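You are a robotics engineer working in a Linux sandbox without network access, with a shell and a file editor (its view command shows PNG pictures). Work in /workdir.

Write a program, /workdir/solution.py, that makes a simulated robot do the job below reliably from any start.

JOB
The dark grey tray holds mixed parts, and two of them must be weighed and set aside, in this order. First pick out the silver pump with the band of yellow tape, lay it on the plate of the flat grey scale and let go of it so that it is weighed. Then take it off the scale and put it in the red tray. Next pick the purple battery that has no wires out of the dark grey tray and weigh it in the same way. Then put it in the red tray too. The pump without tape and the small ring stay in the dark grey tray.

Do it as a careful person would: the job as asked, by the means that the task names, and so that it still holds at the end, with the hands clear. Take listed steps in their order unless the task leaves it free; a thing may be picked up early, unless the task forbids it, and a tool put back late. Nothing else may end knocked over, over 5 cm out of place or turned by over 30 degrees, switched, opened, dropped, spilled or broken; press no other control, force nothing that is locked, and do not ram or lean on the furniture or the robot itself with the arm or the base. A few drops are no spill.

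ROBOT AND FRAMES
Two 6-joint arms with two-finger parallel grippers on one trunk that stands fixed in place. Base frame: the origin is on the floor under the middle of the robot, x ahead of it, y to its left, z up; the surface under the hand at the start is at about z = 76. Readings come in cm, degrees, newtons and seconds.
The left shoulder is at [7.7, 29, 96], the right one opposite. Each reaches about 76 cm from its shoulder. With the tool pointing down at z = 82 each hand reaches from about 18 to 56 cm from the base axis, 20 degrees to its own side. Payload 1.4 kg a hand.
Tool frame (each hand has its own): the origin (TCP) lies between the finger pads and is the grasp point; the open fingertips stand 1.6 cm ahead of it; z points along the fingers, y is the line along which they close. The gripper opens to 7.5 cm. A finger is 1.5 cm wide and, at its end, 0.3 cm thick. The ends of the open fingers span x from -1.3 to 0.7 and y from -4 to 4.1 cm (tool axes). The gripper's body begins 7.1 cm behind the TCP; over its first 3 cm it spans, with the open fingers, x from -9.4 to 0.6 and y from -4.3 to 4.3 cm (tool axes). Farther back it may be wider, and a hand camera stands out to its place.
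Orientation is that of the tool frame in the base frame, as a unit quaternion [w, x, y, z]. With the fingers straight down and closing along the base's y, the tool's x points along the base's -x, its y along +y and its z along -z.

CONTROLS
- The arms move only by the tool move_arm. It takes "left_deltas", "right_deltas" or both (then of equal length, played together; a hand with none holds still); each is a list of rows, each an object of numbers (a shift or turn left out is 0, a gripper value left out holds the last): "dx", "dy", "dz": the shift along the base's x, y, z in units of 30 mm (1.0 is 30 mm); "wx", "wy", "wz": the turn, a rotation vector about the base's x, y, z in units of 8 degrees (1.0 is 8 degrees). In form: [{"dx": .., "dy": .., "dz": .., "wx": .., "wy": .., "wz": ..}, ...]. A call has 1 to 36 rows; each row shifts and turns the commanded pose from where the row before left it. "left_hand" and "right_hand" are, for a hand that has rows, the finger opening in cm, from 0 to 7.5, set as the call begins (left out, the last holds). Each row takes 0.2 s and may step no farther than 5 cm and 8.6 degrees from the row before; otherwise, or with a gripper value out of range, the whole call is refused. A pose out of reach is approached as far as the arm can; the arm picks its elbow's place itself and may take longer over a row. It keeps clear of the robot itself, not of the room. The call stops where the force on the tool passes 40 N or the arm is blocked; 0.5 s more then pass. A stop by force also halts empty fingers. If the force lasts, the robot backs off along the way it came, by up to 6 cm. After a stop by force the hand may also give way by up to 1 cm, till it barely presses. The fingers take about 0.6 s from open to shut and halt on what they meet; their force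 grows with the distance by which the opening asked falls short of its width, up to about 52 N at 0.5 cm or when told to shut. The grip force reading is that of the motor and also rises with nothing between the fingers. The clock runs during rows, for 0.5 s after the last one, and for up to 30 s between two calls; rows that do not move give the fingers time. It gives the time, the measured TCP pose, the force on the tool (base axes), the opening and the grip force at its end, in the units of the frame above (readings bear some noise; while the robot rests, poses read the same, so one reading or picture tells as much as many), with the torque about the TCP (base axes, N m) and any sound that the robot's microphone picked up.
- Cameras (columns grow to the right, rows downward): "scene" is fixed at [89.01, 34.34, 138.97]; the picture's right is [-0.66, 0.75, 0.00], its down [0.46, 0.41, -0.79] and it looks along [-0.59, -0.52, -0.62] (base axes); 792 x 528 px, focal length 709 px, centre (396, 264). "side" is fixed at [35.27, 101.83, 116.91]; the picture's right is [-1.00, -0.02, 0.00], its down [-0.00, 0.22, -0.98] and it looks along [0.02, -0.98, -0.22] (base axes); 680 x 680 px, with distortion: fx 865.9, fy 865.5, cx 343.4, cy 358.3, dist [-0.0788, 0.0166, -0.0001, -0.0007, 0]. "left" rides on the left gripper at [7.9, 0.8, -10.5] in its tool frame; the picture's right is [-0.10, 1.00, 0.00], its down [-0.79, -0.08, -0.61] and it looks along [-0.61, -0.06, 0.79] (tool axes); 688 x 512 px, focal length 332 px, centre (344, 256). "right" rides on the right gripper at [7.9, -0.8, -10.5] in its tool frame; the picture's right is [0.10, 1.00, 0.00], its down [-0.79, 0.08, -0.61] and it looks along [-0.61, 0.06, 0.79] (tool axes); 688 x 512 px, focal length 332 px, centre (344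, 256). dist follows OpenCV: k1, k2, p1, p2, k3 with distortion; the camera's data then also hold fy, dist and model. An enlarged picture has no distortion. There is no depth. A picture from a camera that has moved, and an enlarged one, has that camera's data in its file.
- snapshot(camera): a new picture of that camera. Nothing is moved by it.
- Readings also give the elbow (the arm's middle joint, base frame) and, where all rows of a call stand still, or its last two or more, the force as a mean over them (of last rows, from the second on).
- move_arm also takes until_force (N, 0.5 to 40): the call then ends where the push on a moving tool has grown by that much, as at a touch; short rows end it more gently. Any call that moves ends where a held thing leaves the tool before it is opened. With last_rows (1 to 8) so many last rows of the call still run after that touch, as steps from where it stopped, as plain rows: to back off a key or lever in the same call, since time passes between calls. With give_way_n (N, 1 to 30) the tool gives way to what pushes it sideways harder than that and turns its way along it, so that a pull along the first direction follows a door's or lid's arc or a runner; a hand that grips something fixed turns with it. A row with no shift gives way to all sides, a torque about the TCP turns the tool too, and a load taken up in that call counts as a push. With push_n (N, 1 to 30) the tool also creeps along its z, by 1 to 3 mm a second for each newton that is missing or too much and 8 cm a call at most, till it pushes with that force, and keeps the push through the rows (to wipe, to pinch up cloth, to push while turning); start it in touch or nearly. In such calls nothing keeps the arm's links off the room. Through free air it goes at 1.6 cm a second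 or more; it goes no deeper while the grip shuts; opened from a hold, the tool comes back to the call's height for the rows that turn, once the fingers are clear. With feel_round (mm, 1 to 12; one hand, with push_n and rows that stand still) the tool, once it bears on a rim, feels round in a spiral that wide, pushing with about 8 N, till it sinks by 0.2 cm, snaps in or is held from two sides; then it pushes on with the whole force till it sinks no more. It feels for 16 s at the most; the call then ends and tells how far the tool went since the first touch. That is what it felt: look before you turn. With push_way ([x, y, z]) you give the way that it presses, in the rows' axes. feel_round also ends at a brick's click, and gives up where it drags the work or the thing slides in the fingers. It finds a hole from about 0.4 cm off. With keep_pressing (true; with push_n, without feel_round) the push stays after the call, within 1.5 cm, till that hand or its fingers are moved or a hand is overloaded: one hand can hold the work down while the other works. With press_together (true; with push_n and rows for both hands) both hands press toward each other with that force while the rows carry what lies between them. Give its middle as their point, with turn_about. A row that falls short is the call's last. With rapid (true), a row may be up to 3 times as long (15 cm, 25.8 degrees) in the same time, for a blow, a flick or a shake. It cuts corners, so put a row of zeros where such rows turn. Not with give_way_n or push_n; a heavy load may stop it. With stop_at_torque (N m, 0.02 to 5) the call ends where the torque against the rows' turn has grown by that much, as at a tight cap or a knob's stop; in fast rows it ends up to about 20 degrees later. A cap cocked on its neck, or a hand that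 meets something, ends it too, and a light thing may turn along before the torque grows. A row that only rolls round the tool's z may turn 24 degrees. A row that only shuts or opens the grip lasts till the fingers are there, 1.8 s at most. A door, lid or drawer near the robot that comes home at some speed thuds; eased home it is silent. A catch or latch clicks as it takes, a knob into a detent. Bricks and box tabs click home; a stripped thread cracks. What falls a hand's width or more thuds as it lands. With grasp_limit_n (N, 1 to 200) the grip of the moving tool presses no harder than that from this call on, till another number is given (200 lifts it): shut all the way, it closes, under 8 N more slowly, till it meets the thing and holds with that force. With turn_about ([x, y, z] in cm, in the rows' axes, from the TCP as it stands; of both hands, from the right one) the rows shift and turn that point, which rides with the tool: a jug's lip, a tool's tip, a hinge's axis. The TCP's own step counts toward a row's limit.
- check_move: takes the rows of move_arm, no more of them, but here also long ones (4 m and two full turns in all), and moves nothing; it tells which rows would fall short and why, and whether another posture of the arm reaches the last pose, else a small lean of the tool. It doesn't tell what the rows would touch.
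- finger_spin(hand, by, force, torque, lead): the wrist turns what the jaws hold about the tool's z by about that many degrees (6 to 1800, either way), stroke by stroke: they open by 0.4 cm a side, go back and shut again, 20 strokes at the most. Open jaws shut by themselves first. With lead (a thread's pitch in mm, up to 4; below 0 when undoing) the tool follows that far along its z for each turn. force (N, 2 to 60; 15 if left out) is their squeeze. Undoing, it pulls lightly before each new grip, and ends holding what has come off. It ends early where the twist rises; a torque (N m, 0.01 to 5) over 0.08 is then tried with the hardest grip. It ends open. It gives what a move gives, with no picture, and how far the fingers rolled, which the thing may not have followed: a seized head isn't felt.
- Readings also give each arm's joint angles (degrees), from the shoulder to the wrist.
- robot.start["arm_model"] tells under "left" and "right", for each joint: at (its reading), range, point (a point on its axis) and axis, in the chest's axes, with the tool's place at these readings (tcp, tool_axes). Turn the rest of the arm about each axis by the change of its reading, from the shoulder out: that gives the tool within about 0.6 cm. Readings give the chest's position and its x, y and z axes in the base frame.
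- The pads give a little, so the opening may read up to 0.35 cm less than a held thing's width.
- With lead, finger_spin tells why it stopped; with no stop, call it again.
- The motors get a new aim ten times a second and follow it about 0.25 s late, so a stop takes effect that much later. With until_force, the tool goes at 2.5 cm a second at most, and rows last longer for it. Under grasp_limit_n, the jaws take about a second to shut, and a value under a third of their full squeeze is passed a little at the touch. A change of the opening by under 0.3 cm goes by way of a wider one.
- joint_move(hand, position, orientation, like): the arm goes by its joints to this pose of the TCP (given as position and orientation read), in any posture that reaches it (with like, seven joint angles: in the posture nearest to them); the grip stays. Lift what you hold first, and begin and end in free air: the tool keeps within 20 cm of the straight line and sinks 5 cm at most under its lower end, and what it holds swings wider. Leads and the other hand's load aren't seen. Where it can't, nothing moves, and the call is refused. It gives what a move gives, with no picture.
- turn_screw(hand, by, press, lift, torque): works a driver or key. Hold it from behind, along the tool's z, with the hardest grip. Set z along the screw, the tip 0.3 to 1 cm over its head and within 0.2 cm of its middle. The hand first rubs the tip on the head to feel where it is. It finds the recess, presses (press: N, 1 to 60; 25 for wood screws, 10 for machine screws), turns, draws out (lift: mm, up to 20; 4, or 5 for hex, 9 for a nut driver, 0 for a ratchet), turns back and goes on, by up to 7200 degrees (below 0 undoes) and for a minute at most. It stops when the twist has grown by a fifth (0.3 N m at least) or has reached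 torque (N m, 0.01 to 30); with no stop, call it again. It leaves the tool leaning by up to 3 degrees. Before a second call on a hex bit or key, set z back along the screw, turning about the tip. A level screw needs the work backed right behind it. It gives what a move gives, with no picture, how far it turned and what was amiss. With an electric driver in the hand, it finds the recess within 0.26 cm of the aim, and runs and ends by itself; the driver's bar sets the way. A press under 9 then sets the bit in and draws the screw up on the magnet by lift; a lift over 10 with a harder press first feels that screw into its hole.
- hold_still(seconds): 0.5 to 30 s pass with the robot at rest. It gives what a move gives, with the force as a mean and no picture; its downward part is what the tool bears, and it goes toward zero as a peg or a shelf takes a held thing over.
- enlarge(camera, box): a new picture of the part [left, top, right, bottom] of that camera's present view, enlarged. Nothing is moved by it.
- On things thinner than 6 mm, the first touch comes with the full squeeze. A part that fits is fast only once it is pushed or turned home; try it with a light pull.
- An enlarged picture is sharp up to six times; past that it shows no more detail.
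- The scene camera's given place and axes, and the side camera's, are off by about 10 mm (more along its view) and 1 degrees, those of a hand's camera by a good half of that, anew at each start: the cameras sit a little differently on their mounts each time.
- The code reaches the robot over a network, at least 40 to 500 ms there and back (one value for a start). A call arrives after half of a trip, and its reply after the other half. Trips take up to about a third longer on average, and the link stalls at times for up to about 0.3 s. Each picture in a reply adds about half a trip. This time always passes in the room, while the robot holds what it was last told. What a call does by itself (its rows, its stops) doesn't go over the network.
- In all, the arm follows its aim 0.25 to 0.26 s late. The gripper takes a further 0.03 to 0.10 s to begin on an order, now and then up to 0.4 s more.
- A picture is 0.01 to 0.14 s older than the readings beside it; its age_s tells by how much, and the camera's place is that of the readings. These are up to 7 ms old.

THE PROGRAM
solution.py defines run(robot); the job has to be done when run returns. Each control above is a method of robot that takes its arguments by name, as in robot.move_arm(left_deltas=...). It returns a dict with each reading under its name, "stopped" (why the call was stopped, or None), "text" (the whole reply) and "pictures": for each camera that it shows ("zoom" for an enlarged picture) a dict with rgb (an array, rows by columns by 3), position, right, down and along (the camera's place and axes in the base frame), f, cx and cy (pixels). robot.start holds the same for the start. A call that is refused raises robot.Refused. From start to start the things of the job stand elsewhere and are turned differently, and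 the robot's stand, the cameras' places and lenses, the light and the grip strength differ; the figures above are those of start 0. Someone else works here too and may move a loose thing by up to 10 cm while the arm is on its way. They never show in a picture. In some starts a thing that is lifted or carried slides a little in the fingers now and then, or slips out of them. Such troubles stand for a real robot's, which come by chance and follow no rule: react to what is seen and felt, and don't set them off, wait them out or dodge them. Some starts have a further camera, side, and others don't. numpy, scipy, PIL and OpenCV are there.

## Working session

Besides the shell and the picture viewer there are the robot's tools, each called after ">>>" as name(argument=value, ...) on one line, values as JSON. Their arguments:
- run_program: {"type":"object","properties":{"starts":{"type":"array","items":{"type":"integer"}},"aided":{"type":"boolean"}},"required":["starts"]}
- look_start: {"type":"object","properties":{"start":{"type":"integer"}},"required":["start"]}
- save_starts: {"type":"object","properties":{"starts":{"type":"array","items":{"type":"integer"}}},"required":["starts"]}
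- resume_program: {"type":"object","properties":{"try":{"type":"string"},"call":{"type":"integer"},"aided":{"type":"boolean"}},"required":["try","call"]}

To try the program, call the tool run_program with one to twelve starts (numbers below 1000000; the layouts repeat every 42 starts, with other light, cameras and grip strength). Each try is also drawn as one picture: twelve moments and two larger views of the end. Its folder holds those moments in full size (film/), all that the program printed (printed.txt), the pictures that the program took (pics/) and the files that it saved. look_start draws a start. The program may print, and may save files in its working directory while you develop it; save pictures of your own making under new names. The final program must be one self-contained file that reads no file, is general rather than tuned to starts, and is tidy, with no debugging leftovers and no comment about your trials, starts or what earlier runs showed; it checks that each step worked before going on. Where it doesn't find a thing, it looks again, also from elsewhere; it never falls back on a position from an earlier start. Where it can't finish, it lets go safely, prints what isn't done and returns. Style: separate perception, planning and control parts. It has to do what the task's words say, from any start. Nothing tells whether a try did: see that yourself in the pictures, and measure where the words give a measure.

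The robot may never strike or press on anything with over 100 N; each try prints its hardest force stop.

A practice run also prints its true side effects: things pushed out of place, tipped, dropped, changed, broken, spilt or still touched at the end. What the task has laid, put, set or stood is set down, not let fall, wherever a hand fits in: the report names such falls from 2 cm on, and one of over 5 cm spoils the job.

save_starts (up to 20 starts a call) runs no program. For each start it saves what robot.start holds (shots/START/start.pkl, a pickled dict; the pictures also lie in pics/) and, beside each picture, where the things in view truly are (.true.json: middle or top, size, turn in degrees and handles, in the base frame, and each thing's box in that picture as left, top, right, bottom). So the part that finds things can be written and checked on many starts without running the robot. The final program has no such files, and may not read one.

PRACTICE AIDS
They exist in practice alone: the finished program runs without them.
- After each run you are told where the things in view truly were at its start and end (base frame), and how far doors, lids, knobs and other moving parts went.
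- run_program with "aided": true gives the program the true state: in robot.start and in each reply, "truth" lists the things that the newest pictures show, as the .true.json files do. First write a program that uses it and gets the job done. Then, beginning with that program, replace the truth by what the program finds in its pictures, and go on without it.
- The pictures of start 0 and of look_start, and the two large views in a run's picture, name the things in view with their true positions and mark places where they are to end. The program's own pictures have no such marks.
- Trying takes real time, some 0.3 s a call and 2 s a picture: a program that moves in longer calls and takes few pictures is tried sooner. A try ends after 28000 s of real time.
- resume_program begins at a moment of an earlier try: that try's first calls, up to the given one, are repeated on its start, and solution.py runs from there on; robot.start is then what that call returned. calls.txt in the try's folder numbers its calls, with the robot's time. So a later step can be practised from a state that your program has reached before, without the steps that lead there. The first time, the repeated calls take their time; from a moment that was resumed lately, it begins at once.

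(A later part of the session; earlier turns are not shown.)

```bash
cd /workdir; cat src/30_perception.py
```

```text
# ======================================================================================================
# Perception
# ======================================================================================================

View = namedtuple('View', 'picture placing outline probes')
Fit = namedtuple('Fit', 'change support tint shown score')
Sighting = namedtuple('Sighting', 'holder local point score')
HAND_SHARE = np.array([0, 0, 1, 1, 1, 0])
ROLLS = np.arange(-180, 180, 3.0)
ZOOM = 2.7


class Picture:
    """A hand camera's picture, with its edges and colours."""
    DIRECTIONS = 12

    def __init__(self, shot):
        self.smooth = cv2.GaussianBlur(shot['rgb'].astype(np.float32), (0, 0), 0.8)
        self.height, self.width = self.smooth.shape[:2]
        self.focal, self.centre = shot['f'], np.array([shot['cx'], shot['cy']]) - 0.5
        self.reported = pose(np.column_stack([shot['right'], shot['down'], shot['along']]), shot['position'])
        self.hidden = np.zeros((self.height, self.width), bool)
        level = 16 * np.sqrt(self.smooth + 8)
        self.gx = cv2.Sobel(level, cv2.CV_32F, 1, 0, scale=1 / 8)
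        self.gy = cv2.Sobel(level, cv2.CV_32F, 0, 1, scale=1 / 8)
        xx, yy, xy = (self.gx ** 2).mean(2), (self.gy ** 2).mean(2), (self.gx * self.gy).mean(2)
        self.contrast, self.angle = np.sqrt(xx + yy), np.arctan2(2 * xy, xx - yy) / 2
        self.faint = max(1.5, 2 * float(np.median(self.contrast)))
        dx, dy = [(16 * self.contrast * part(self.angle)).astype(np.int16) for part in (np.cos, np.sin)]
        self.edges = cv2.Canny(dx, dy, 16 * self.faint, 32 * self.faint, L2gradient=True) > 0

    def masked(self, hidden):
        """The same picture with more pixels left out."""
        other = object.__new__(Picture)
        other.__dict__ = {**self.__dict__, 'hidden': self.hidden | hidden}
        other.__dict__.pop('edge_distance', None)
        return other

    @cached_property
    def edge_distance(self):
        """For each direction, the distance from every pixel to the nearest edge of that direction."""
        maps = np.empty((self.DIRECTIONS, self.height, self.width), np.float32)
        rows, columns = np.nonzero(self.edges & ~self.hidden)
        for k in range(self.DIRECTIONS):
            alike = np.cos(2 * (self.angle[rows, columns] - k * np.pi / self.DIRECTIONS)) > np.cos(np.radians(32))
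            blank = np.ones((self.height, self.width), np.uint8)
            blank[rows[alike], columns[alike]] = 0
            maps[k] = np.minimum(cv2.distanceTransform(blank, cv2.DIST_L2, 3), 999)
        return maps

    @cached_property
    def colours(self):
        """For each colour that matters, how surely each pixel has it (0 to 1)."""
        r, g, b = cv2.split(self.smooth)
        total = r + g + b + 30
        green = ramp((g - r) / total, 0.02, 0.08) * ramp((g - b) / total, -0.06, -0.02)
        grey = (1 - green) * (1 - ramp((np.maximum(r, b) - np.minimum(r, b)) / total, 0.1, 0.16))
        maps = {'green': green, 'grey': grey, 'pale': grey * ramp(total / 3, 70, 110),
                'red': ramp((r - np.maximum(g, b)) / total, 0.1, 0.18)}
        smooth = np.uint8(~self.edges | (self.contrast < 3 * self.faint))
        maps['plain'] = maps['pale'] * ramp(cv2.distanceTransform(smooth, cv2.DIST_L2, 3), 3, 9)
        yellow = (np.minimum(r, g) - b) / (r + 30) * ((g > 0.62 * r) & (r > 0.88 * g))
        maps['yellow'], maps['faintly yellow'] = ramp(yellow, 0.2, 0.36), ramp(yellow, 0.06, 0.26)
        maps['faintly purple'] = ramp((b - g) / (b + 30), 0.07, 0.15) * ((r > g) & (b > 0.85 * r))
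        # The battery casts a weak glow of its colour on shaded walls, so only the strongest purple around counts.
        strength = maps['faintly purple'] * (b - g)
        strongest = cv2.dilate(strength, np.ones((121, 121), np.uint8))
        maps['purple'] = maps['faintly purple'] * ramp(strength / (strongest + 1), 0.25, 0.45)
        maps['silver'] = ramp(total / cv2.blur(total, (121, 121)), 1.0, 1.25)
        return maps | {'not ' + name: 1 - image for name, image in maps.items()}

    def pixels(self, points):
        """Pixel places of points given in the camera's frame."""
        return self.centre + self.focal * points[..., :2] / np.maximum(points[..., 2:], 0.5)

    def on_level(self, camera, pixels, z):
        """The points at height z that these pixels show."""
        rays = np.c_[(pixels - self.centre) / self.focal, np.ones(len(pixels))] @ camera[:3, :3].T
        return camera[:3, 3] + rays * (z - camera[2, 3]) / np.minimum(rays[:, 2:], -1e-3)

    def index(self, pixels):
        """Row, column and visibility of pixel places."""
        column = np.clip(pixels[..., 0] + 0.5, 0, self.width - 1).astype(int)
        row = np.clip(pixels[..., 1] + 0.5, 0, self.height - 1).astype(int)
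        inside = (column > 1) & (column < self.width - 2) & (row > 1) & (row < self.height - 2)
        return row, column, inside & ~self.hidden[row, column]

    def cover(self, placing, lumps, margin):
        """Mask of the pixels that these convex pieces take up."""
        mask = np.zeros((self.height, self.width), np.uint8)
        for lump in lumps:
            pixels = np.clip(self.pixels(apply(placing, lump)), -4000, 4000)
            cv2.fillConvexPoly(mask, cv2.convexHull(np.rint(pixels).astype(np.int32)), 1)
        return cv2.dilate(mask, np.ones((2 * margin + 1,) * 2, np.uint8)) > 0

    def draw(self, placing, outline):
        """Pixel places and edge normals of an outline that `placing` puts into the camera's frame."""
        here = self.pixels(apply(placing, outline[:, :3]))
        ahead = self.pixels(apply(placing, outline[:, :3] + 0.05 * outline[:, 3:])) - here
        return here, unit(ahead[..., ::-1] * [1, -1])

    def nearness(self, placing, outline, reach):
        """For each outline point, how near an edge of its direction lies (0 to 1), and whether it is in view."""
        here, normal = self.draw(placing, outline)
        row, column, seen = self.index(here)
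        k = np.rint(np.arctan2(normal[..., 1], normal[..., 0]) * self.DIRECTIONS / np.pi).astype(int)
        near = 1 / (1 + (self.edge_distance[k % self.DIRECTIONS, row, column] / reach) ** 2)
        return np.where(seen, near, 0.4), seen

    def tint(self, placing, probes, unseen=0.5):
        """How well the probes' points have their colours (0 to 1)."""
        shares = [np.zeros(placing.shape[:-2])] if not probes else []
        for points, image in probes:
            row, column, seen = self.index(self.pixels(apply(placing, points)))
            weight = np.where(seen, 1, unseen)
            shares.append((weight * np.where(seen, image[row, column], 0.5)).sum(-1) / (weight.sum(-1) + 0.01))
        return np.mean(shares, 0)

    def edge_offsets(self, here, normal, reach):
        """Signed distance along each normal to the likeliest edge, and that edge's weight."""
        steps = np.arange(-2 * reach - 1, 2 * reach + 1.01, 0.5)
        probe = np.clip(here[:, None] + steps[:, None] * normal[:, None], -9, 9999).astype(np.float32)
        gx, gy = [cv2.remap(g, probe[..., 0], probe[..., 1], cv2.INTER_CUBIC) for g in (self.gx, self.gy)]
        nx, ny = normal[:, 0, None, None], normal[:, 1, None, None]
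        across = np.sqrt(((gx * nx + gy * ny) ** 2).mean(2))
        along = np.sqrt(((gy * nx - gx * ny) ** 2).mean(2))
        before, middle, after = across[:, :-2], across[:, 1:-1], across[:, 2:]
        peak = (middle > before) & (middle >= after) & (middle > self.faint) & (middle > 2 * along[:, 1:-1])
        place = steps[1:-1] + 0.25 * (after - before) / np.maximum(2 * middle - before - after, 1e-6)
        weight = peak * middle / (middle + 3 * self.faint) / (1 + (place / reach) ** 2) ** 2
        each, best = np.arange(len(here)), weight.argmax(1)
        weight = weight[each, best] * self.index(here)[2]
        return np.where(weight > 0, place[each, best], 0), weight


def agreement(views, changes, reach):
    """How well the edges and colours agree with each of the changed poses."""
    total = 0
    for picture, placing, outline, probes in views:
        poses = placing(changes)
        total = total + picture.nearness(poses, outline, reach)[0].mean(-1) + 0.6 * picture.tint(poses, probes)
    return total / len(views)


def fit(views, spread, rounds=9, crowd=400):
    """The likeliest change of a pose, given the edges and colours in some pictures.

    In each view, placing(changes) gives the shape's poses in the camera's frame. `spread` is the size of
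    change expected beforehand. An annealed random search is followed by least squares.
    """
    spread = np.asarray(spread, float)
    size, rng = len(spread), np.random.default_rng(0)

    def slopes(view, change):
        nearby = change + np.vstack([np.zeros(size), 0.01 * np.diag(spread)])
        here, normal = view.picture.draw(view.placing(nearby), view.outline)
        return here[0], normal[0], 100 * ((here[1:] - here[0]) * normal[0]).sum(-1).T

    def rate(changes, reach):
        return agreement(views, changes, reach) - 0.004 * ((changes / spread) ** 2).sum(-1)

    def polish(change):
        for reach in (2, 1.5, 1.2, 1, 1):
            stiffness, pull = np.eye(size), -change / spread
            for view in views:
                here, normal, slope = slopes(view, change)
                offset, weight = view.picture.edge_offsets(here, normal, reach)
                stiffness = stiffness + 0.5 * slope.T @ (slope * weight[:, None])
                pull = pull + 0.5 * slope.T @ (offset * weight)
            change = change + spread * np.linalg.solve(stiffness, pull)
        near, seen = np.hstack([view.picture.nearness(view.placing(change), view.outline, 1.5) for view in views])
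        tint = np.mean([view.picture.tint(view.placing(change), view.probes, unseen=0.01) for view in views])
        return Fit(change, (near > 0.5).sum() / max(seen.sum(), 20), tint, seen.mean(), rate(change, 1.0))

    moves = []
    for view in views:
        here, _, slope = slopes(view, np.zeros(size))
        moves.append(slope[view.picture.index(here)[2]])
    moves = np.vstack(moves)
    if len(moves) < 12:
        return Fit(np.zeros(size), 0.0, 0.0, 0.0, 0.0)
    metric = moves.T @ moves / len(moves)
    changes = spread * rng.normal(size=(3 * crowd, size)) * rng.uniform(0.3, 1.4, (3 * crowd, 1))
    for reach in np.geomspace(np.clip(0.35 * np.sqrt(np.trace(metric)), 2, 12), 1.5, rounds):
        best = changes[np.argsort(-rate(changes, reach))[:crowd // 10]]
        shake = np.linalg.cholesky(inv(metric * size / reach ** 2 + 4 * np.eye(size)))
        steps = rng.normal(size=(crowd, size)) @ shake.T * rng.uniform(0.3, 1.8, (crowd, 1))
        changes = np.vstack([best, np.repeat(best, 10, 0) + spread * steps])
    leaders = changes[np.argsort(-rate(changes, 1.5))[:24:6]]
    return max(map(polish, leaders), key=lambda result: result.score)


def best_score(candidate):
    return candidate[0].score


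def towards(places, eye):
    """The poses of a cylinder, rolled so that their z points to the eye."""
    x, position = places[..., :3, 0], places[..., :3, 3]
    y = unit(np.cross(eye - position, x))
    return pose(np.stack([x, y, np.cross(x, y)], -1), position)


def lying(change):
    """Transform for [x, y, z, yaw, pitch]."""
    return flat_pose(*np.moveaxis(change[..., :4], -1, 0)) @ spin(1, change[..., 4])


class Eye:
    """A hand's camera. It knows how it sits on the gripper, and how far the hand is off its readings."""

    def __init__(self, tool, picture):
        self.reported_mount = self.mount = inv(tool) @ picture.reported
        self.error = np.zeros(6)
        self.anchor = self.anchored_at = None

    def read_tool(self, picture):
        return picture.reported @ inv(self.reported_mount)

    def camera(self, picture):
        return corrected(self.read_tool(picture), self.error) @ self.mount

    def calibrate(self, pictures):
        """Finds the camera's true place from the wide-open fingers in its pictures."""
        def placing(change):
            return inv(corrected(self.reported_mount, change))

        result = fit([View(picture, placing, finger_outline(WIDE_OPEN), []) for picture in pictures],
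                     [0.5, 0.5, 0.5, 0.35, 0.35, 0.35])
        self.mount = corrected(self.reported_mount, result.change)
        return result.support > 0.7

    def past_gripper(self, picture, opening):
        return picture.masked(picture.cover(inv(self.mount), gripper_lumps(opening), 3))

    # ---- trays and scale ----

    def _fit_fixture(self, picture, fixture, guess, looseness):
        """Fits the hand's error in height and tilt together with the fixture's place and heading."""
        tool = self.read_tool(picture)
        distance, angle = apart(tool, self.anchored_at) if self.anchor else (99, 99)
        sag, tilt = min(0.55, 0.12 + 0.02 * distance + 0.004 * angle), min(2.5, 0.4 + 0.05 * distance + 0.02 * angle)
        spread = np.hypot([sag, sag, sag, tilt, tilt, tilt], np.array([1, 1, 0, 0, 0, 3]) * looseness)
        eye = (inv(guess) @ self.camera(picture))[:3, 3]

        def placing(change):
            camera = corrected(tool, self.error + change * HAND_SHARE) @ self.mount
            return inv(camera) @ corrected(guess, change * (1 - HAND_SHARE))

        probes = [(points, picture.colours[colour]) for points, colour in fixture.probes(eye)]
        result = fit([View(picture, placing, fixture.outline(eye), probes)], spread)
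        face = [(fixture.face, picture.colours[fixture.finish])]
        return result._replace(tint=picture.tint(placing(result.change), face, unseen=0.01))

    def _accept(self, picture, fixture, guess, result):
        self.error = self.error + result.change * HAND_SHARE
        self.anchor, self.anchored_at = fixture, self.read_tool(picture)
        fixture.place = corrected(guess, result.change * (1 - HAND_SHARE))

    def track(self, picture, fixture):
        """Finds a fixture near its known place, and corrects the hand's pose by it."""
        for looseness in (0.15, 0.9) if self.anchor is fixture else (0.9,):
            result = self._fit_fixture(picture, fixture, fixture.place, looseness)
            if result.support > 0.62 and result.tint > 0.65 * fixture.purity and result.shown > 0.2:
                self._accept(picture, fixture, fixture.place, result)
                return True
        return False

    def detect(self, picture, fixture, strict=False):
        """Finds a fixture anywhere in the picture. Only a strict look, from near by, is to be trusted."""
        found = [(self._fit_fixture(picture, fixture, guess, 1.2), guess) for guess in self._scan(picture, fixture)]
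        found = [(result, guess) for result, guess in found if result.support > 0.77 and result.shown > 0.62
                 and result.tint > fixture.purity and result.score > (0.98 if strict else 0.89)]
        if not found:
            return False
        result, guess = max(found, key=best_score)
        known = fixture.place
        self._accept(picture, fixture, guess, result)
        if isinstance(fixture, Scale):
            reverse = self._button_contrast(picture, fixture) < 0
        else:
            reverse = known is not None and known[:3, 0] @ fixture.place[:3, 0] < 0
        if reverse:
            fixture.place = fixture.place @ spin(2, 180)
        return True

    def _scan(self, picture, fixture):
        """A few likely places for a fixture, by a coarse sweep over the bench."""
        camera = self.camera(picture)
        middles = grid(np.arange(15, 80, 1.4), np.arange(-65, 65, 1.4), [BENCH_Z])
        middles = middles[norm(middles - camera[:3, 3], axis=1) < 75]
        above = np.array([0, 0, 40.0])
        signature = [(points, picture.colours[colour]) for points, colour in fixture.signature(above)]
        core = [(grid([-3.5, 0, 3.5], [-3.5, 0, 3.5], [fixture.height]), signature[0][1])]
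        filled = picture.tint(inv(camera) @ pose(position=middles), core, unseen=1)
        middles = middles[np.argsort(-filled)[:min(2000, int((filled > 0.62).sum()))]]
        if not len(middles):
            return []
        spot, yaw = grid(np.arange(len(middles)), np.arange(0, 180, 9)).T
        places = flat_pose(*middles[spot.astype(int)].T, yaw)
        poses = inv(camera) @ places
        score = (picture.nearness(poses, fixture.ring(-0.1, step=1.2), 5)[0].mean(-1)
                 + picture.tint(poses, signature, unseen=1))
        guesses = []
        while len(guesses) < 3 and score.max() > 1.15:
            guesses.append(places[score.argmax()])
            score[norm(places[:, :3, 3] - guesses[-1][:3, 3], axis=1) < 4] = 0
        return guesses

    def _button_contrast(self, picture, scale):
        """Above 0 if the dark tare button lies at the scale's -x end; unseen, it is taken to face the robot."""
        shades = []
        for place in (scale.place, scale.place @ spin(2, 180)):
            placing = inv(self.camera(picture)) @ place
            points = [rounded_box([size, size], 0.9 * size, 0, 0.3)[:, :3] + scale.button for size in (0.65, 1.7)]
            (row, column, seen), (ring_row, ring_column, _) = [picture.index(picture.pixels(apply(placing, each)))
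                                                               for each in points]
            ratio = np.median(picture.smooth[row, column]) / (np.median(picture.smooth[ring_row, ring_column]) + 1)
            shades.append(ratio if seen.all() else 0.85)
        return shades[1] - shades[0] + 0.05 * scale.place[:2, 0] @ unit(scale.place[:2, 3])

    # ---- parts ----

    @staticmethod
    def _part_view(picture, camera, part, place):
        eye = camera[:3, 3]
        outline = part.outline(apply(inv(towards(place, eye)), eye[None])[0] if place.ndim == 2 else UP)
        return View(picture, lambda change: inv(camera) @ towards(place @ lying(change), eye), outline,
                    [(points, picture.colours[colour]) for points, colour in part.probes()])

    @staticmethod
    def _patches(picture, part):
        """The most striking patches of the part's colour: their middle pixels and their areas."""
        mask = ((picture.colours[part.colour] > 0.9) & ~picture.hidden).astype(np.uint8)
        mask = cv2.morphologyEx(mask, cv2.MORPH_CLOSE, np.ones((3, 3), np.uint8))
        _, labels, stats, middles = cv2.connectedComponentsWithStats(mask)
        strength = np.bincount(labels[mask > 0], np.ptp(picture.smooth[mask > 0], axis=1) ** 2)
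        return [(middles[k], stats[k, cv2.CC_STAT_AREA]) for k in 1 + np.argsort(-strength[1:])[:12]]

    def _within(self, picture, holder, fixtures):
        """The picture without what the trays and the scale may hide of a part in or on this holder."""
        for each in fixtures:
            placing = inv(self.camera(picture)) @ each.place
            if each is holder and isinstance(each, Tray):
                picture = picture.masked(~picture.cover(placing, [each.ring(-each.wall, step=0.2)[:, :3]], 0))
            elif each is not holder and each.height > holder.floor and not isinstance(holder, Tray):
                picture = picture.masked(picture.cover(placing, [each.ring(0.1, step=0.2)[:, :3]], 2))
        return picture

    def track_part(self, picture, part, fixtures, sure_of_height=True, may_be_hidden=False):
        """Finds a part near its known place."""
        picture, camera = self._within(picture, part.holder, fixtures), self.camera(picture)
        level = abs(part.local[2, 0]) < 0.05 and sure_of_height
        result = fit([self._part_view(picture, camera, part, part.place)],
                     [0.4, 0.4, 0.03 if level else 0.4, 5, 0.3 if level else 3])
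        if result.shown < 0.25:
            return may_be_hidden
        if result.support < 0.4 or result.tint < part.purity:
            return False
        part.local = part.local @ lying(result.change)
        if level:
            part.local[2, 3] = (part.local[2, 3] + 3 * (part.holder.floor + part.radius)) / 4
        return True

    def _best_place(self, picture, part, places, doubts=0.0):
        """The best fit of a part from among many level places, and its pose. It may also lie on something."""
        camera = self.camera(picture)

        def refine(guess, spread, handicap=0.0):
            result = fit([self._part_view(picture, camera, part, guess)], spread, rounds=6, crowd=200)
            return result._replace(score=result.score - handicap), guess

        score = agreement([self._part_view(picture, camera, part, places)], np.zeros(5), 3) - doubts
        first = places[score.argmax()]
        second = places[np.argmax(score * (places[:, :3, 0] @ first[:3, 0] < 0.8))]
        level = max((refine(guess, [0.35, 0.35, 0.03, 6, 0.3]) for guess in (first, second)), key=best_score)
        result, guess = max(level, refine(level[1], [0.7, 0.7, 0.8, 10, 10], 0.25), key=best_score)
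        return result, guess @ lying(result.change)

    def sweep(self, picture, part, tray, others):
        """Finds a part that has no colour of its own anywhere in a tray, among other parts that are known."""
        picture = self._within(picture, tray, [tray])
        for other in (each for each in others if each.holder is tray):
            picture = picture.masked(picture.cover(inv(self.camera(picture)) @ other.place, other.lumps(), 0))
        x, y, yaw = grid(np.arange(-4.4, 4.5, 0.4), np.arange(-4.4, 4.5, 0.4), np.arange(0, 360, 9)).T
        places = flat_pose(x, y, tray.floor + part.radius, yaw)
        inside = (np.abs(apply(places, part.axis_points())[..., :2]) < tray.half - 0.6).all((1, 2))
        result, place = self._best_place(picture, part, tray.place @ places[inside])
        if result.score < 0.88 or result.shown < 0.6:
            return False
        part.holder, part.local = tray, inv(tray.place) @ place
        return True

    def box_round(self, picture, part):
        """The part of the picture to enlarge for a close look at a part."""
        middle = picture.pixels(apply(inv(self.camera(picture)) @ part.place, part.axis_points())).mean(0)
        size = np.array([picture.width, picture.height])
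        corner = np.clip(middle - size / 2 / ZOOM, 0, size - size / ZOOM)
        return [int(value) for value in (*corner, *(corner + size / ZOOM))]

    def roll_scores(self, picture, pump):
        """How well a close picture agrees with each of the ROLLS of a pump, by its spouts and terminals."""
        camera = self.camera(picture)
        result = fit([self._part_view(picture, camera, pump, pump.place)], [0.3, 0.3, 0.3, 3, 1])
        place, body = inv(camera) @ pump.place @ lying(result.change), pump.lumps()[:1]
        slack = grid(np.linspace(-0.2, 0.2, 9), np.linspace(-0.2, 0.2, 9), [0])
        rolled, beside = shifted(place @ spin(0, ROLLS)[:, None], slack), picture.masked(picture.cover(place, body, 0))
        terminals = picture.tint(rolled, [(pump.terminals, cv2.blur(picture.colours['faintly yellow'], (3, 3)))])
        spouts = []
        for y, z, radius, stretch in pump.spouts:
            sides = np.vstack([trace(grid(stretch, [side], [0]), 0.12) for side in (-radius, radius)])
            spouts.append(beside.nearness(towards(rolled @ flat_pose(0, y, z, 0), np.zeros(3)), sides, 1.5)[0].mean(-1))
        return sum((score - (slack ** 2).sum(1)).max(1) for score in (terminals, np.mean(spouts, 0)))

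    def detect_part(self, picture, part, holders):
        """All sightings of a part in the picture, the best first."""
        camera, sightings = self.camera(picture), []
        for pixel, area in self._patches(picture, part):
            holder = next(each for each in holders if self._shows(picture, pixel, each))
            height = BENCH_Z + holder.floor + part.radius
            spot = picture.on_level(camera, pixel[None], height + 0.3 * part.radius)[0]
            whole = 2 * part.radius * np.ptp(part.coloured) * (picture.focal / norm(spot - camera[:3, 3])) ** 2
            if not 0.08 * whole < area < 3 * whole or norm(spot - camera[:3, 3]) > 60 or any(
                    norm(each.point - spot[:2]) < 2.6 for each in sightings):
                continue
            offsets = np.linspace(-1, 1, 7)
            dx, dy, yaw = grid(offsets, offsets, np.arange(0, 360 if part.nozzle else 180, 10)).T
            places = flat_pose(spot[0] + dx, spot[1] + dy, height, yaw) @ flat_pose(-np.mean(part.coloured), 0, 0, 0)
            doubts = 0.3 * self._overlap(part, places, holders) if holder is Bench else 0.0
            result, place = self._best_place(self._within(picture, holder, holders), part, places, doubts)
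            if result.support > 0.45 and result.tint > 0.68 and result.shown > 0.4 and not (
                    holder is Bench and not part.nozzle and self._may_be_wired(picture, part, place, holders)):
                sightings.append(Sighting(holder, inv(holder.place) @ place, place[:2, 3], result.score))
        return sorted(sightings, key=lambda each: -each.score)

    @staticmethod
    def _overlap(part, places, holders):
        """How far a part at each of these places on the bench would reach into a tray or the scale (0 to 1)."""
        room = [each.distance(apply(inv(each.place) @ places, part.axis_points()), False).min(1)
                for each in holders if each is not Bench]
        return 1 - ramp(np.min(room, 0) / part.radius, 0, 0.7)

    def _shows(self, picture, pixel, holder):
        """Whether the pixel looks into this tray, or onto this scale or bench."""
        if holder is Bench:
            return True
        spot = picture.on_level(self.camera(picture), pixel[None], BENCH_Z + max(holder.height, holder.floor + 0.8))
        return bool((np.abs(apply(inv(holder.place), spot)[0, :2]) < holder.half).all())

    def _may_be_wired(self, picture, part, place, holders):
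        """Whether a red lead starts at one of the part's ends, or the gripper hides an end."""
        camera = self.camera(picture)
        r, g, b = cv2.split(picture.smooth)
        lead = r - np.maximum(g, b) > 0.12 * r + 6
        for tray in holders:
            if isinstance(tray, Tray):
                box = np.vstack([tray.ring(0.7, z)[:, :3] for z in (0, tray.height)])
                lead &= ~picture.cover(inv(camera) @ tray.place, [box], 2)
        ends = [part.skin([side * part.half, side * (part.half + 2)], np.arange(0, 360, 45), 0.2) for side in (1, -1)]
        doubtful = (lead | picture.hidden) & picture.cover(inv(camera) @ place, ends, 1)
        return doubtful.sum() > 0.04 * (picture.focal / norm(place[:3, 3] - camera[:3, 3])) ** 2

    def held_part(self, picture, part, hold):
        """The tool's pose in the frame of the part that it holds; unchanged if the part can't be made out."""
        place = inv(hold)
        view = self._part_view(picture, self.mount, part, place)
        near, far = fit([view], [0.5, 0.06, 0.25, 1, 5]), fit([view], [1.2, 0.06, 0.6, 1, 16])
        result = far if far.score > near.score + 0.08 else near
        return inv(place @ lying(result.change)) if result.support > 0.5 and result.tint > 0.5 else hold

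    def clutter(self, picture, part):
        """Points that cover whatever else lies round a part, in its holder's frame."""
        camera, holder = self.camera(picture), part.holder
        free = picture.hidden | picture.cover(inv(camera) @ part.place, part.lumps(), 5)
        for z in (holder.floor, holder.height) if isinstance(holder, Tray) else ():
            free |= ~picture.cover(inv(camera) @ holder.place, [holder.ring(-holder.wall - 0.35, z)[:, :3]], 0)
        edges = picture.edges & (picture.contrast > 5 * picture.faint) & ~free
        pixels_per_cm = picture.focal / norm(part.place[:3, 3] - camera[:3, 3])
        disc = cv2.getStructuringElement(cv2.MORPH_ELLIPSE, (int(1.8 * pixels_per_cm) | 1,) * 2)
        _, blobs, stats, _ = cv2.connectedComponentsWithStats(cv2.morphologyEx(np.uint8(edges), cv2.MORPH_CLOSE, disc))
        rows, columns = np.nonzero((blobs > 0) & (stats[blobs, cv2.CC_STAT_AREA] > 0.5 * pixels_per_cm ** 2) & ~free)
        points = picture.on_level(camera, np.c_[columns, rows], BENCH_Z + holder.floor + 1.2)
        points = apply(inv(holder.place), points[norm(points - part.place[:3, 3], axis=1) < 8])
        return points[:0 if isinstance(holder, Scale) else None, :2]
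```

```bash
cd /workdir; cat src/40_planning.py
```

```text
# ======================================================================================================
# Planning
# ======================================================================================================

DOWN = pose(np.diag([-1.0, 1.0, -1.0]))
BEAM_FRONT, BEAM_TOP = 16.5, 89.5
STRAIGHTEST_ELBOW = 24.0
# How far each joint trails its command, where that is regular enough to be made up for.
JOINT_PLAY = np.array([0.15, 0.72, 0.0, 0.0, 0.2, 0.2])
JOINT_SAG = np.array([0.0, 0.1, 0.0, 0.0, 0.0, 0.0])
FINGER_GAPS, TURNING_GAPS = (0.12, 0.27, 0.42, 0.57, 0.75), (0.12, 0.3, 0.5)
YAWS = np.arange(0, 360, 90)
PITCHES = np.arange(0, 36, 5)
EASY_LEAN, TURNING_LEAN = 15.0, 25.0

Grasp = namedtuple('Grasp', 'hand hold approach opening')


class Arm:
    """The kinematics of one arm: a turning base, three pitch joints and a two-joint wrist."""

    def __init__(self, model, chest):
        moving = [k for k, (low, high) in enumerate(model['range']) if high > low]
        self.low, self.high = np.array(model['range'])[moving].T
        self.low[2] = STRAIGHTEST_ELBOW
        self.rest = np.array(model['at'])[moving]
        self.points = points = apply(chest, np.array(model['point'])[moving])
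        self.axes = axes = unit(np.array(model['axis'])[moving] @ chest[:3, :3].T)
        self.rest_tool = tool = chest @ pose(np.transpose(model['tool_axes']), model['tcp'])
        wrist = points[5] + axes[5] * ((points[4] - points[5]) @ axes[5])
        self.base, self.wrist_in_tool = points[0], apply(inv(tool), wrist[None])[0]
        outward = unit((wrist - self.base) * [1, 1, 0])
        across, plane = np.cross(UP, outward), outward + 1j * UP
        hinge = np.cross(tool[:3, 2], across)
        chain = (np.vstack([points[1:4], wrist]) - self.base) @ plane
        self.shoulder, self.links = chain[0], np.diff(chain)
        self.hand_link = self.links[2] / (hinge @ plane)
        self.signs = np.sign([axes[0, 2], *(axes[1:4] @ -across), axes[4] @ hinge, axes[5] @ tool[:3, 2]])
        self.rest_angles = self._angles(tool)

    def _angles(self, tools):
        """Angles between the links. Places in the arm's upright plane are complex numbers."""
        wrist = tools[..., :3, :3] @ self.wrist_in_tool + tools[..., :3, 3] - self.base
        outward = unit(wrist * [1, 1, 0])
        across, plane = np.cross(UP, outward), outward + 1j * UP
        hinge = unit(np.cross(tools[..., :3, 2], across))
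        hand = self.hand_link * (hinge * plane).sum(-1)
        span = (wrist * plane).sum(-1) - hand - self.shoulder
        upper, fore, length = abs(self.links[0]), abs(self.links[1]), abs(span)
        cosine = (upper ** 2 + length ** 2 - fore ** 2) / (2 * upper * length)
        upper_way = np.angle(span) + np.arccos(np.clip(cosine, -1, 1))
        fore_way = np.angle(span - upper * np.exp(1j * upper_way))
        return np.degrees(np.stack([
            np.arctan2(outward[..., 1], outward[..., 0]), upper_way, fore_way - upper_way, np.angle(hand) - fore_way,
            np.arcsin(np.clip((tools[..., :3, 2] * across).sum(-1), -1, 1)),
            np.arctan2((tools[..., :3, 1] * hinge).sum(-1), -(tools[..., :3, 0] * hinge).sum(-1))], -1))

    def joints(self, tools):
        return self.rest + self.signs * (self._angles(tools) - self.rest_angles)

    def tools(self, joints):
        result = self.rest_tool
        for k in reversed(range(len(self.axes))):
            about = pose(turn(np.multiply.outer(joints[..., k] - self.rest[k], self.axes[k])), self.points[k])
            result = about @ pose(position=-self.points[k]) @ result
        return result

    def strain(self, tools):
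        """A cost that is 0 well within reach and infinite out of it."""
        joints = self.joints(tools)
        margin = np.minimum(joints - self.low, self.high - joints)
        return np.where(margin.min(-1) < 8, np.inf, (ramp(-margin, -28, -8) ** 2).sum(-1))

    def drawn_in(self, tools):
        """The poses, moved towards the base wherever they would stretch the arm too far."""
        for _ in range(12):
            far = self.joints(tools)[:, 2:3] < STRAIGHTEST_ELBOW
            tools = shifted(tools, 0.25 * far * unit((self.base - tools[:, :3, 3]) * [1, 1, 0]))
        return tools

    def taut(self, command, reading, step):
        """The command that takes up the joints' play for a step from the reading, without moving the tool yet."""
        commanded, here, there = self.joints(np.stack([command, reading, corrected(reading, step)]))
        way = np.sign(there - here)
        play = np.maximum(way * (here + way * JOINT_PLAY - JOINT_SAG - commanded), 0)
        taken_up = way * np.minimum(play, 2 * JOINT_PLAY) * ramp(np.abs(there - here), 0.04, 0.2)
        return corrected(command, difference(self.tools(commanded + taken_up), self.tools(commanded)))

    def raised(self, command, height):
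        """The command raised by the shoulder alone, so that no other joint makes the tool dip first."""
        joints = self.joints(command)
        change = difference(self.tools(joints + np.eye(6)[1]), self.tools(joints))
        return corrected(command, change * height / change[2])

    def path(self, start, end, level, stride):
        """Poses from start to end along a straight line of the joints, arching up to the given level."""
        ends = np.clip(self.joints(np.stack([start, end])), self.low, self.high)
        share = np.linspace(0, 1, 200)[:, None]
        line = self.tools(ends[0] + share * (ends[1] - ends[0]))
        line = corrected(line, (1 - share) * difference(start, line[0]) + share * difference(end, line[-1]))
        run = np.r_[0, np.cumsum(norm(np.diff(line[:, :2, 3], axis=0), axis=1))]
        arch = np.minimum(start[2, 3] + 2 * run, end[2, 3] + 2 * (run[-1] - run))
        line[:, 2, 3] = np.maximum(np.linspace(start[2, 3], end[2, 3], len(line)), np.minimum(arch, level))
        steps = difference(line[1:], line[:-1])
        effort = np.r_[0, np.cumsum(np.maximum(norm(steps[:, :3], axis=1), norm(steps[:, 3:], axis=1) / 2.2))]
        count = int(effort[-1] / stride) + 1
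        return [*line[np.searchsorted(effort, effort[-1] * np.arange(1, count) / count)], end]


def pinch(clearance, enough):
    """A cost that grows as a clearance shrinks."""
    return 2.5 * np.maximum(enough - clearance, 0) ** 2


def touch(clearance, enough):
    """As `pinch`, with more where something would be touched."""
    return pinch(clearance, enough) + 3 * ramp(-clearance, -0.25, 0)


def body_cost(tools):
    """The cost of the camera or the gripper's body coming near the bench or the robot's own beam."""
    camera = apply(tools, CAMERA_IN_TOOL)[..., 0, :]
    body = apply(tools, grid([0.6, -9.4], [-5, 5], [-6]))
    lowest = np.minimum(camera[..., 2] - CAMERA_RADIUS, body[..., 2].min(-1)) - BENCH_Z
    off_beam = signed_distance(camera[..., 0] - BEAM_FRONT, camera[..., 2] - BEAM_TOP) - CAMERA_RADIUS
    return np.where((off_beam < 1) | (lowest < 3), np.inf, 0.1 * pinch(lowest, 6) + 0.1 * pinch(off_beam, 4))


def miss_cost(tools, misses):
    """The cost of coming near tool poses that were tried in vain."""
    return sum(np.exp(-((difference(tools, miss) / [2, 2, 2, 30, 30, 30]) ** 2).sum(-1)) for miss in misses)


def clutter_distance(points, holder, clutter):
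    """How near the low ones among some points come to the clutter in or on a holder, seen from above."""
    if not len(clutter):
        return 3.0
    local = apply(inv(holder.place), points)
    is_low, near = local[..., 2] < holder.floor + 2.6, np.full(local.shape[:-1], 3.0)
    near[is_low] = cKDTree(np.unique(clutter.round(1), axis=0)).query(local[is_low, :2], distance_upper_bound=3)[0]
    return np.minimum(near.min(-1), 3)


def lift_way(tool):
    """The step that raises the tool by 1 cm without moving it across its fingers."""
    way = UP - tool[2, 1] * tool[:3, 1]
    return way / way[2]


def hold_poses(part, yaw, offset, pitch, roll=0.0, deeper=0.0):
    """Tool poses in a lying part's frame, with the fingers as deep as the floor allows at that roll.

    With a yaw of 90 or 270 the fingers close on the part's ends, and stay above its nozzle.
    """
    pitched, rolled = np.radians(pitch), np.radians(np.abs(roll))
    upright_depth = 0.2 * part.radius + 0.33 + deeper
    depth = np.maximum((upright_depth - (part.radius + 0.4) * np.sin(rolled)) / np.cos(rolled), 0.16)
    beyond = (depth - FINGER[0, 2] * np.sin(pitched)) / np.cos(pitched)
    beyond = np.where(yaw % 180 * part.nozzle > 0, -NOZZLE_RADIUS, beyond)
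    lean = flat_pose(offset, 0, 0, 0) @ spin(1, -pitch)
    return spin(2, yaw) @ lean @ DOWN @ flat_pose(0, 0, beyond - FINGERTIP, 0)


def make_grasp(hand, part, hold, roll, gaps):
    """The grasp in which the open fingers come in with this roll, and leave these gaps to the part."""
    approach = spin(0, roll) @ hold @ flat_pose(0, (gaps[0] - gaps[1]) / 2, 0, 0)
    return Grasp(hand, hold, approach, 2 * part.grip_half(hold) + gaps.sum())


class Planner:
    """Chooses views, grasps and spots by their cost in reach and clearance."""

    def __init__(self, hands, scene):
        self.hands, self.scene = hands, scene

    def view(self, point, distance, side, way, in_use):
        """The hand and the tool pose for a look at a point, preferably along `way` and from `side` degrees round."""
        pitch, swing, above, stretch = grid(np.arange(-15, 41, 5), np.arange(-60, 61, 20), [8, 13, 18],
                                            [1, 1.15, 1.3]).T
        sight = np.c_[0 * above, -np.sin(np.radians(above)), np.cos(np.radians(above))]
        choices = []
        for hand in self.hands:
            bearing = np.degrees(np.arctan2(*(point - hand.arm.base)[1::-1]))
            tools = shifted(spin(2, bearing + swing) @ spin(1, -pitch) @ DOWN, point)
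            tools = tools @ pose(position=-apply(hand.eye.mount, (distance * stretch)[:, None] * sight))
            ray = unit(point - apply(tools, CAMERA_IN_TOOL)[:, 0])
            cost = (hand.strain(tools) + 6 * (1 - ray @ way) + (stretch - 1) + 0.01 * np.abs(above - 18)
                    + 0.01 * np.abs(swing - side) + 0.4 * (hand is not in_use)
                    + np.where(tools[:, 2, 3] < BENCH_Z + 10.5, np.inf, 0))
            if hand.load or not in_use.load:
                choices.append((cost.min(), hand, tools[cost.argmin()]))
        cost, hand, tool = min(choices, key=lambda choice: choice[0])
        return (hand, tool) if np.isfinite(cost) else (None, None)

    def clearance(self, points, part, holder):
        """How far points lie from everything but the part itself."""
        distances = [each.distance(apply(inv(each.place), points), each is holder) for each in self.scene.fixtures
                     if each.place is not None and (each is not holder or isinstance(each, Tray))]
        distances += [other.distance(apply(inv(other.place), points)) for other in self.scene.parts
                      if other is not part and other.holder is holder]
        return np.min(distances + [np.full(points.shape[:-1], 9.0)], 0)

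    def finger_costs(self, tools, hold, part, holder, gaps, clutter=()):
        """The cost of each finger standing open by each of the gaps, by finger and gap."""
        costs = []
        for side in (1, -1):
            for gap in gaps:
                points = apply(tools @ flat_pose(0, side * (part.grip_half(hold) + gap), 0, 0), finger_skin(side))
                cost = touch(self.clearance(points, part, holder).min(-1), 0.75) + 0.55 * pinch(gap, 0.7)
                costs.append(cost + 0.7 * touch(clutter_distance(points, holder, clutter), 0.8))
        return np.reshape(costs, (2, len(gaps)) + tools.shape[:-2])

    def spread(self, tools, holds, part, gaps, clutter):
        """For open fingers round a part: their least cost, and the gap that each of them then leaves."""
        fingers, pairs = self.finger_costs(tools, holds, part, part.holder, gaps, clutter), grid(gaps, gaps)
        costs = (fingers[0][:, None] + fingers[1]).reshape(len(pairs), -1) + 1.5 * np.diff(pairs) ** 2
        return costs.min(0), pairs[costs.argmin(0)]

    def camera_cost(self, tools, part):
        """The cost of the hand's camera coming near a tray or the scale."""
        return touch(self.clearance(apply(tools, CAMERA_IN_TOOL)[..., 0, :], part, Bench) - CAMERA_RADIUS, 1.2)

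    def sight_cost(self, tools, part):
        """The cost of a tray's wall hiding the part from the hand's camera."""
        cost = 0.0
        for tray in (self.scene.source, self.scene.target):
            middle = (inv(tray.place) @ part.place)[:3, 3]
            sight = apply(inv(tray.place) @ tools, CAMERA_IN_TOOL)[:, 0] - middle
            at_rim = middle + sight * (tray.height - middle[2]) / np.maximum(sight[:, 2:], 0.5)
            outside = (np.abs(at_rim[:, :2]) - tray.half).max(1)
            cost = cost + (ramp(outside, -0.5, 2.5) if tray is part.holder else 2 * ramp(-outside, -1, 0.5))
        return cost

    def widest_opening(self, hand, part):
        """How far the fingers can open round a part before they come near something else."""
        half = part.grip_half(hand.hold)
        fingers = np.vstack([finger_skin(side) + [0, side * half, 0] for side in (1, -1)])
        room = self.clearance(apply(hand.place, fingers), part, part.holder).min()
        return 2 * (half + np.clip(0.6 * room, 0, 0.3 / max(abs(hand.place[2, 1]), 0.2)))

    def spots(self, part, goal):
        """The places where the part can lie on the goal, and their costs."""
        x, y, yaw = grid(np.arange(-4.8, 4.9, 1.2), np.arange(-4.8, 4.9, 1.2), np.arange(0, 360, 15)).T
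        middle = goal.plate_middle if isinstance(goal, Scale) else np.zeros(2)
        local = flat_pose(middle[0] + x, middle[1] + y, goal.floor + part.radius, yaw)
        ends = apply(local, part.axis_points())
        if isinstance(goal, Scale):
            margin = (goal.plate_half - np.abs(ends[..., :2] - middle)).min((1, 2)) - part.radius
            cost = np.where(margin < 1.6 * part.radius, np.inf, 0.05 * pinch(margin, 4))
        else:
            margin = self.clearance(apply(goal.place, ends), part, goal).min(1) - part.radius
            cost = np.where(margin < 0.5, np.inf, 0.25 * pinch(margin, 1.8))
            if part is not self.scene.parts[-1]:
                cost = cost + 0.3 * (1 - ramp(np.abs(ends[..., 1].mean(1)), 0, 1.2)) + 0.2 * np.abs(local[:, 1, 0])
        return goal.place @ local[np.isfinite(cost)], cost[np.isfinite(cost)]

    def layings(self, hand, part, goal, hold, spots):
        """The tool poses that lay a held part on the spots with some roll, and their costs, by spot and roll."""
        rolls = np.array([0, -8, 8, -16, 16])
        tools = spots[:, None] @ spin(0, rolls) @ hold
        cost = np.maximum(hand.strain(tools), hand.strain(shifted(tools, 6 * UP))) + (rolls / 16) ** 2 * 0.7
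        if isinstance(goal, Tray):
            near = np.isfinite(cost)
            fingers = self.finger_costs(tools[near], hold, part, goal, [0.3])
            cost[near] += fingers.sum((0, 1)) + self.camera_cost(tools[near], part)
        return tools, cost

    def later_costs(self, part, goal, spots):
        """For each spot on the scale, the cost of going on from there to the red tray."""
        least = np.full(len(spots), 9.0)
        if goal is self.scene.scale:
            last_spots, last_costs = self.spots(part, self.scene.target)
            for hand in self.hands:
                for yaw, pitch in grid(YAWS[::2], PITCHES[1::2]):
                    hold = hold_poses(part, yaw, 0, pitch)
                    onward = self.layings(hand, part, self.scene.target, hold, last_spots)[1] + last_costs[:, None]
                    cost = np.maximum(hand.strain(spots @ hold), hand.strain(shifted(spots @ hold, 6 * UP)))
                    least = np.minimum(least, cost + 0.4 * (pitch / 35) ** 2 + onward.min(initial=np.inf))
        return least - least.min(initial=9.0)

    def grasp(self, part, goal, lean, clutter, misses):
        """The best grasp for taking the part to the goal, or None."""
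        yaw, pitch, step, roll = grid(YAWS, PITCHES, np.arange(-4, 5), np.linspace(-lean, lean, 7)).T
        by_ends = yaw % 180 > 0
        offset = step * np.where(by_ends, 0.1, 0.18 * part.half)
        holds = hold_poses(part, yaw, offset, pitch, roll)
        tools = part.place @ spin(0, roll) @ holds
        fingers, gaps = self.spread(tools, holds, part, FINGER_GAPS, clutter)
        comfort = (fingers + self.sight_cost(tools, part) + self.camera_cost(tools, part)
                   + np.where(by_ends, 3 + 3 * offset ** 2, 0.25 * offset ** 2)
                   + 0.4 * (pitch / 35) ** 2 + 0.5 * (roll / EASY_LEAN) ** 2 + miss_cost(tools, misses))
        care = 3 if part.holder is self.scene.source else 1
        spots, spot_costs = self.spots(part, goal)
        spot_costs = spot_costs + self.later_costs(part, goal, spots)
        choices = []
        for hand in self.hands:
            cost = care * (comfort + hand.strain(tools) / 2 + hand.strain(shifted(tools, 6 * UP)) / 2)
            for kind in grid(YAWS, PITCHES):
                alike = (yaw == kind[0]) & (pitch == kind[1])
                if np.isfinite(cost[alike]).any():
                    onward = self.layings(hand, part, goal, hold_poses(part, kind[0], 0, kind[1]), spots)[1]
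                    cost[alike] += (onward + spot_costs[:, None]).min(initial=np.inf)
            choices.append((cost.min(), hand, cost.argmin()))
        cost, hand, k = min(choices, key=lambda choice: choice[0])
        return make_grasp(hand, part, holds[k], roll[k], gaps[k]) if np.isfinite(cost) else None

    def regrasp(self, part, home, angle, clutter, misses):
        """A grasp, and the pose in its tray to lay a pump down in, that turn it back by the angle or by some of it.

        The fingers lean one way to take it and the other way to lay it on one of its flats, near its home.
        If it lies too near a wall for that, it is only moved towards the middle.
        """
        tray, leans = part.holder, np.linspace(-TURNING_LEAN, TURNING_LEAN, 11)
        steps = angle - np.sign(angle) * np.arange(0, abs(angle) + part.flat / 3, part.flat)
        options = grid(YAWS[::2], PITCHES, np.linspace(-1.6, 1.6, 5), leans, np.linspace(0, 1, 5), steps)
        yaw, pitch, offset, first, aside, step = options[np.abs(options[:, 3] + options[:, 5]) <= TURNING_LEAN].T
        last, lean = first + step, np.maximum(np.abs(first), np.abs(first + step))
        holds = hold_poses(part, yaw, offset, pitch, lean, deeper=0.3)
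        spots = shifted(home, -np.outer(aside, np.clip(home[:3, 3] @ home[:3, 1], -3, 3) * home[:3, 1])) @ spin(0, last)
        stages = [part.place @ spin(0, first) @ holds, tray.place @ spots @ holds]
        inward = np.abs(part.local[:3, 3] @ home[:3, 1]) - np.abs(spots[:, :3, 3] @ home[:3, 1])
        is_useless = (step != angle) & (np.abs(step) < part.flat / 3) & (inward < 1)
        cost = (np.where(is_useless, np.inf, np.abs(angle - step) / part.flat) + (lean / TURNING_LEAN) ** 2
                + 0.5 * offset ** 2 + miss_cost(stages[0], misses))
        spreads = [self.spread(tools, holds, part, TURNING_GAPS, clutter) for tools in stages]
        for tools, (fingers, _) in zip(stages, spreads):
            room = fingers + self.camera_cost(tools, part)
            cost += np.where(room > 2, 3 * room, room) + self.sight_cost(tools, part) / 2
        costs = np.array([cost + sum(hand.strain(tools) for tools in stages) + hand.strain(shifted(stages[0], 6 * UP))
                          for hand in self.hands])
        which, k = np.unravel_index(costs.argmin(), costs.shape)
        if not np.isfinite(costs.min()):
            return None, None
        return make_grasp(self.hands[which], part, holds[k], first[k], spreads[0][1][k]), spots[k]

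    def escape(self, hand, clutter):
        """The level shift along the finger pads that takes a gripped part clear of its neighbours."""
        part, steps = hand.load, np.linspace(-1.6, 1.6, 9)
        shifts = np.outer(steps, unit(np.cross(hand.place[:3, 1], UP)))
        skin = part.skin(np.linspace(-part.half, part.half + part.nozzle, 12), [-90, 0, 90])
        body = apply(shifted(part.place, shifts), skin)
        fingers = self.finger_costs(shifted(hand.place, shifts), hand.hold, part, part.holder, [0], clutter)
        cost = (pinch(self.clearance(body, part, part.holder).min(-1), 1.0) + fingers.sum((0, 1))
                + 0.5 * pinch(clutter_distance(body, part.holder, clutter), 2.4))
        return shifts[np.argmin(cost + 0.1 * np.abs(steps))]

    def laying(self, hand, part, goal):
        """The part's pose in the goal's frame on laying it there, level if the arm allows it; or None."""
        spots, spot_costs = self.spots(part, goal)
        spot_costs = spot_costs + self.later_costs(part, goal, spots)
        for tilt in (0, 7, -7, 14, -14):
            tilted = shifted(spots @ spin(1, tilt), part.half * abs(np.sin(np.radians(tilt))) * UP)
            tools, cost = self.layings(hand, part, goal, hand.hold, tilted)
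            cost = cost + spot_costs[:, None] + 0.002 * norm(difference(tools, hand.place)[..., 3:], axis=-1)
            if np.isfinite(cost).any():
                return inv(goal.place) @ tools[np.unravel_index(cost.argmin(), cost.shape)] @ inv(hand.hold)
        return None
```

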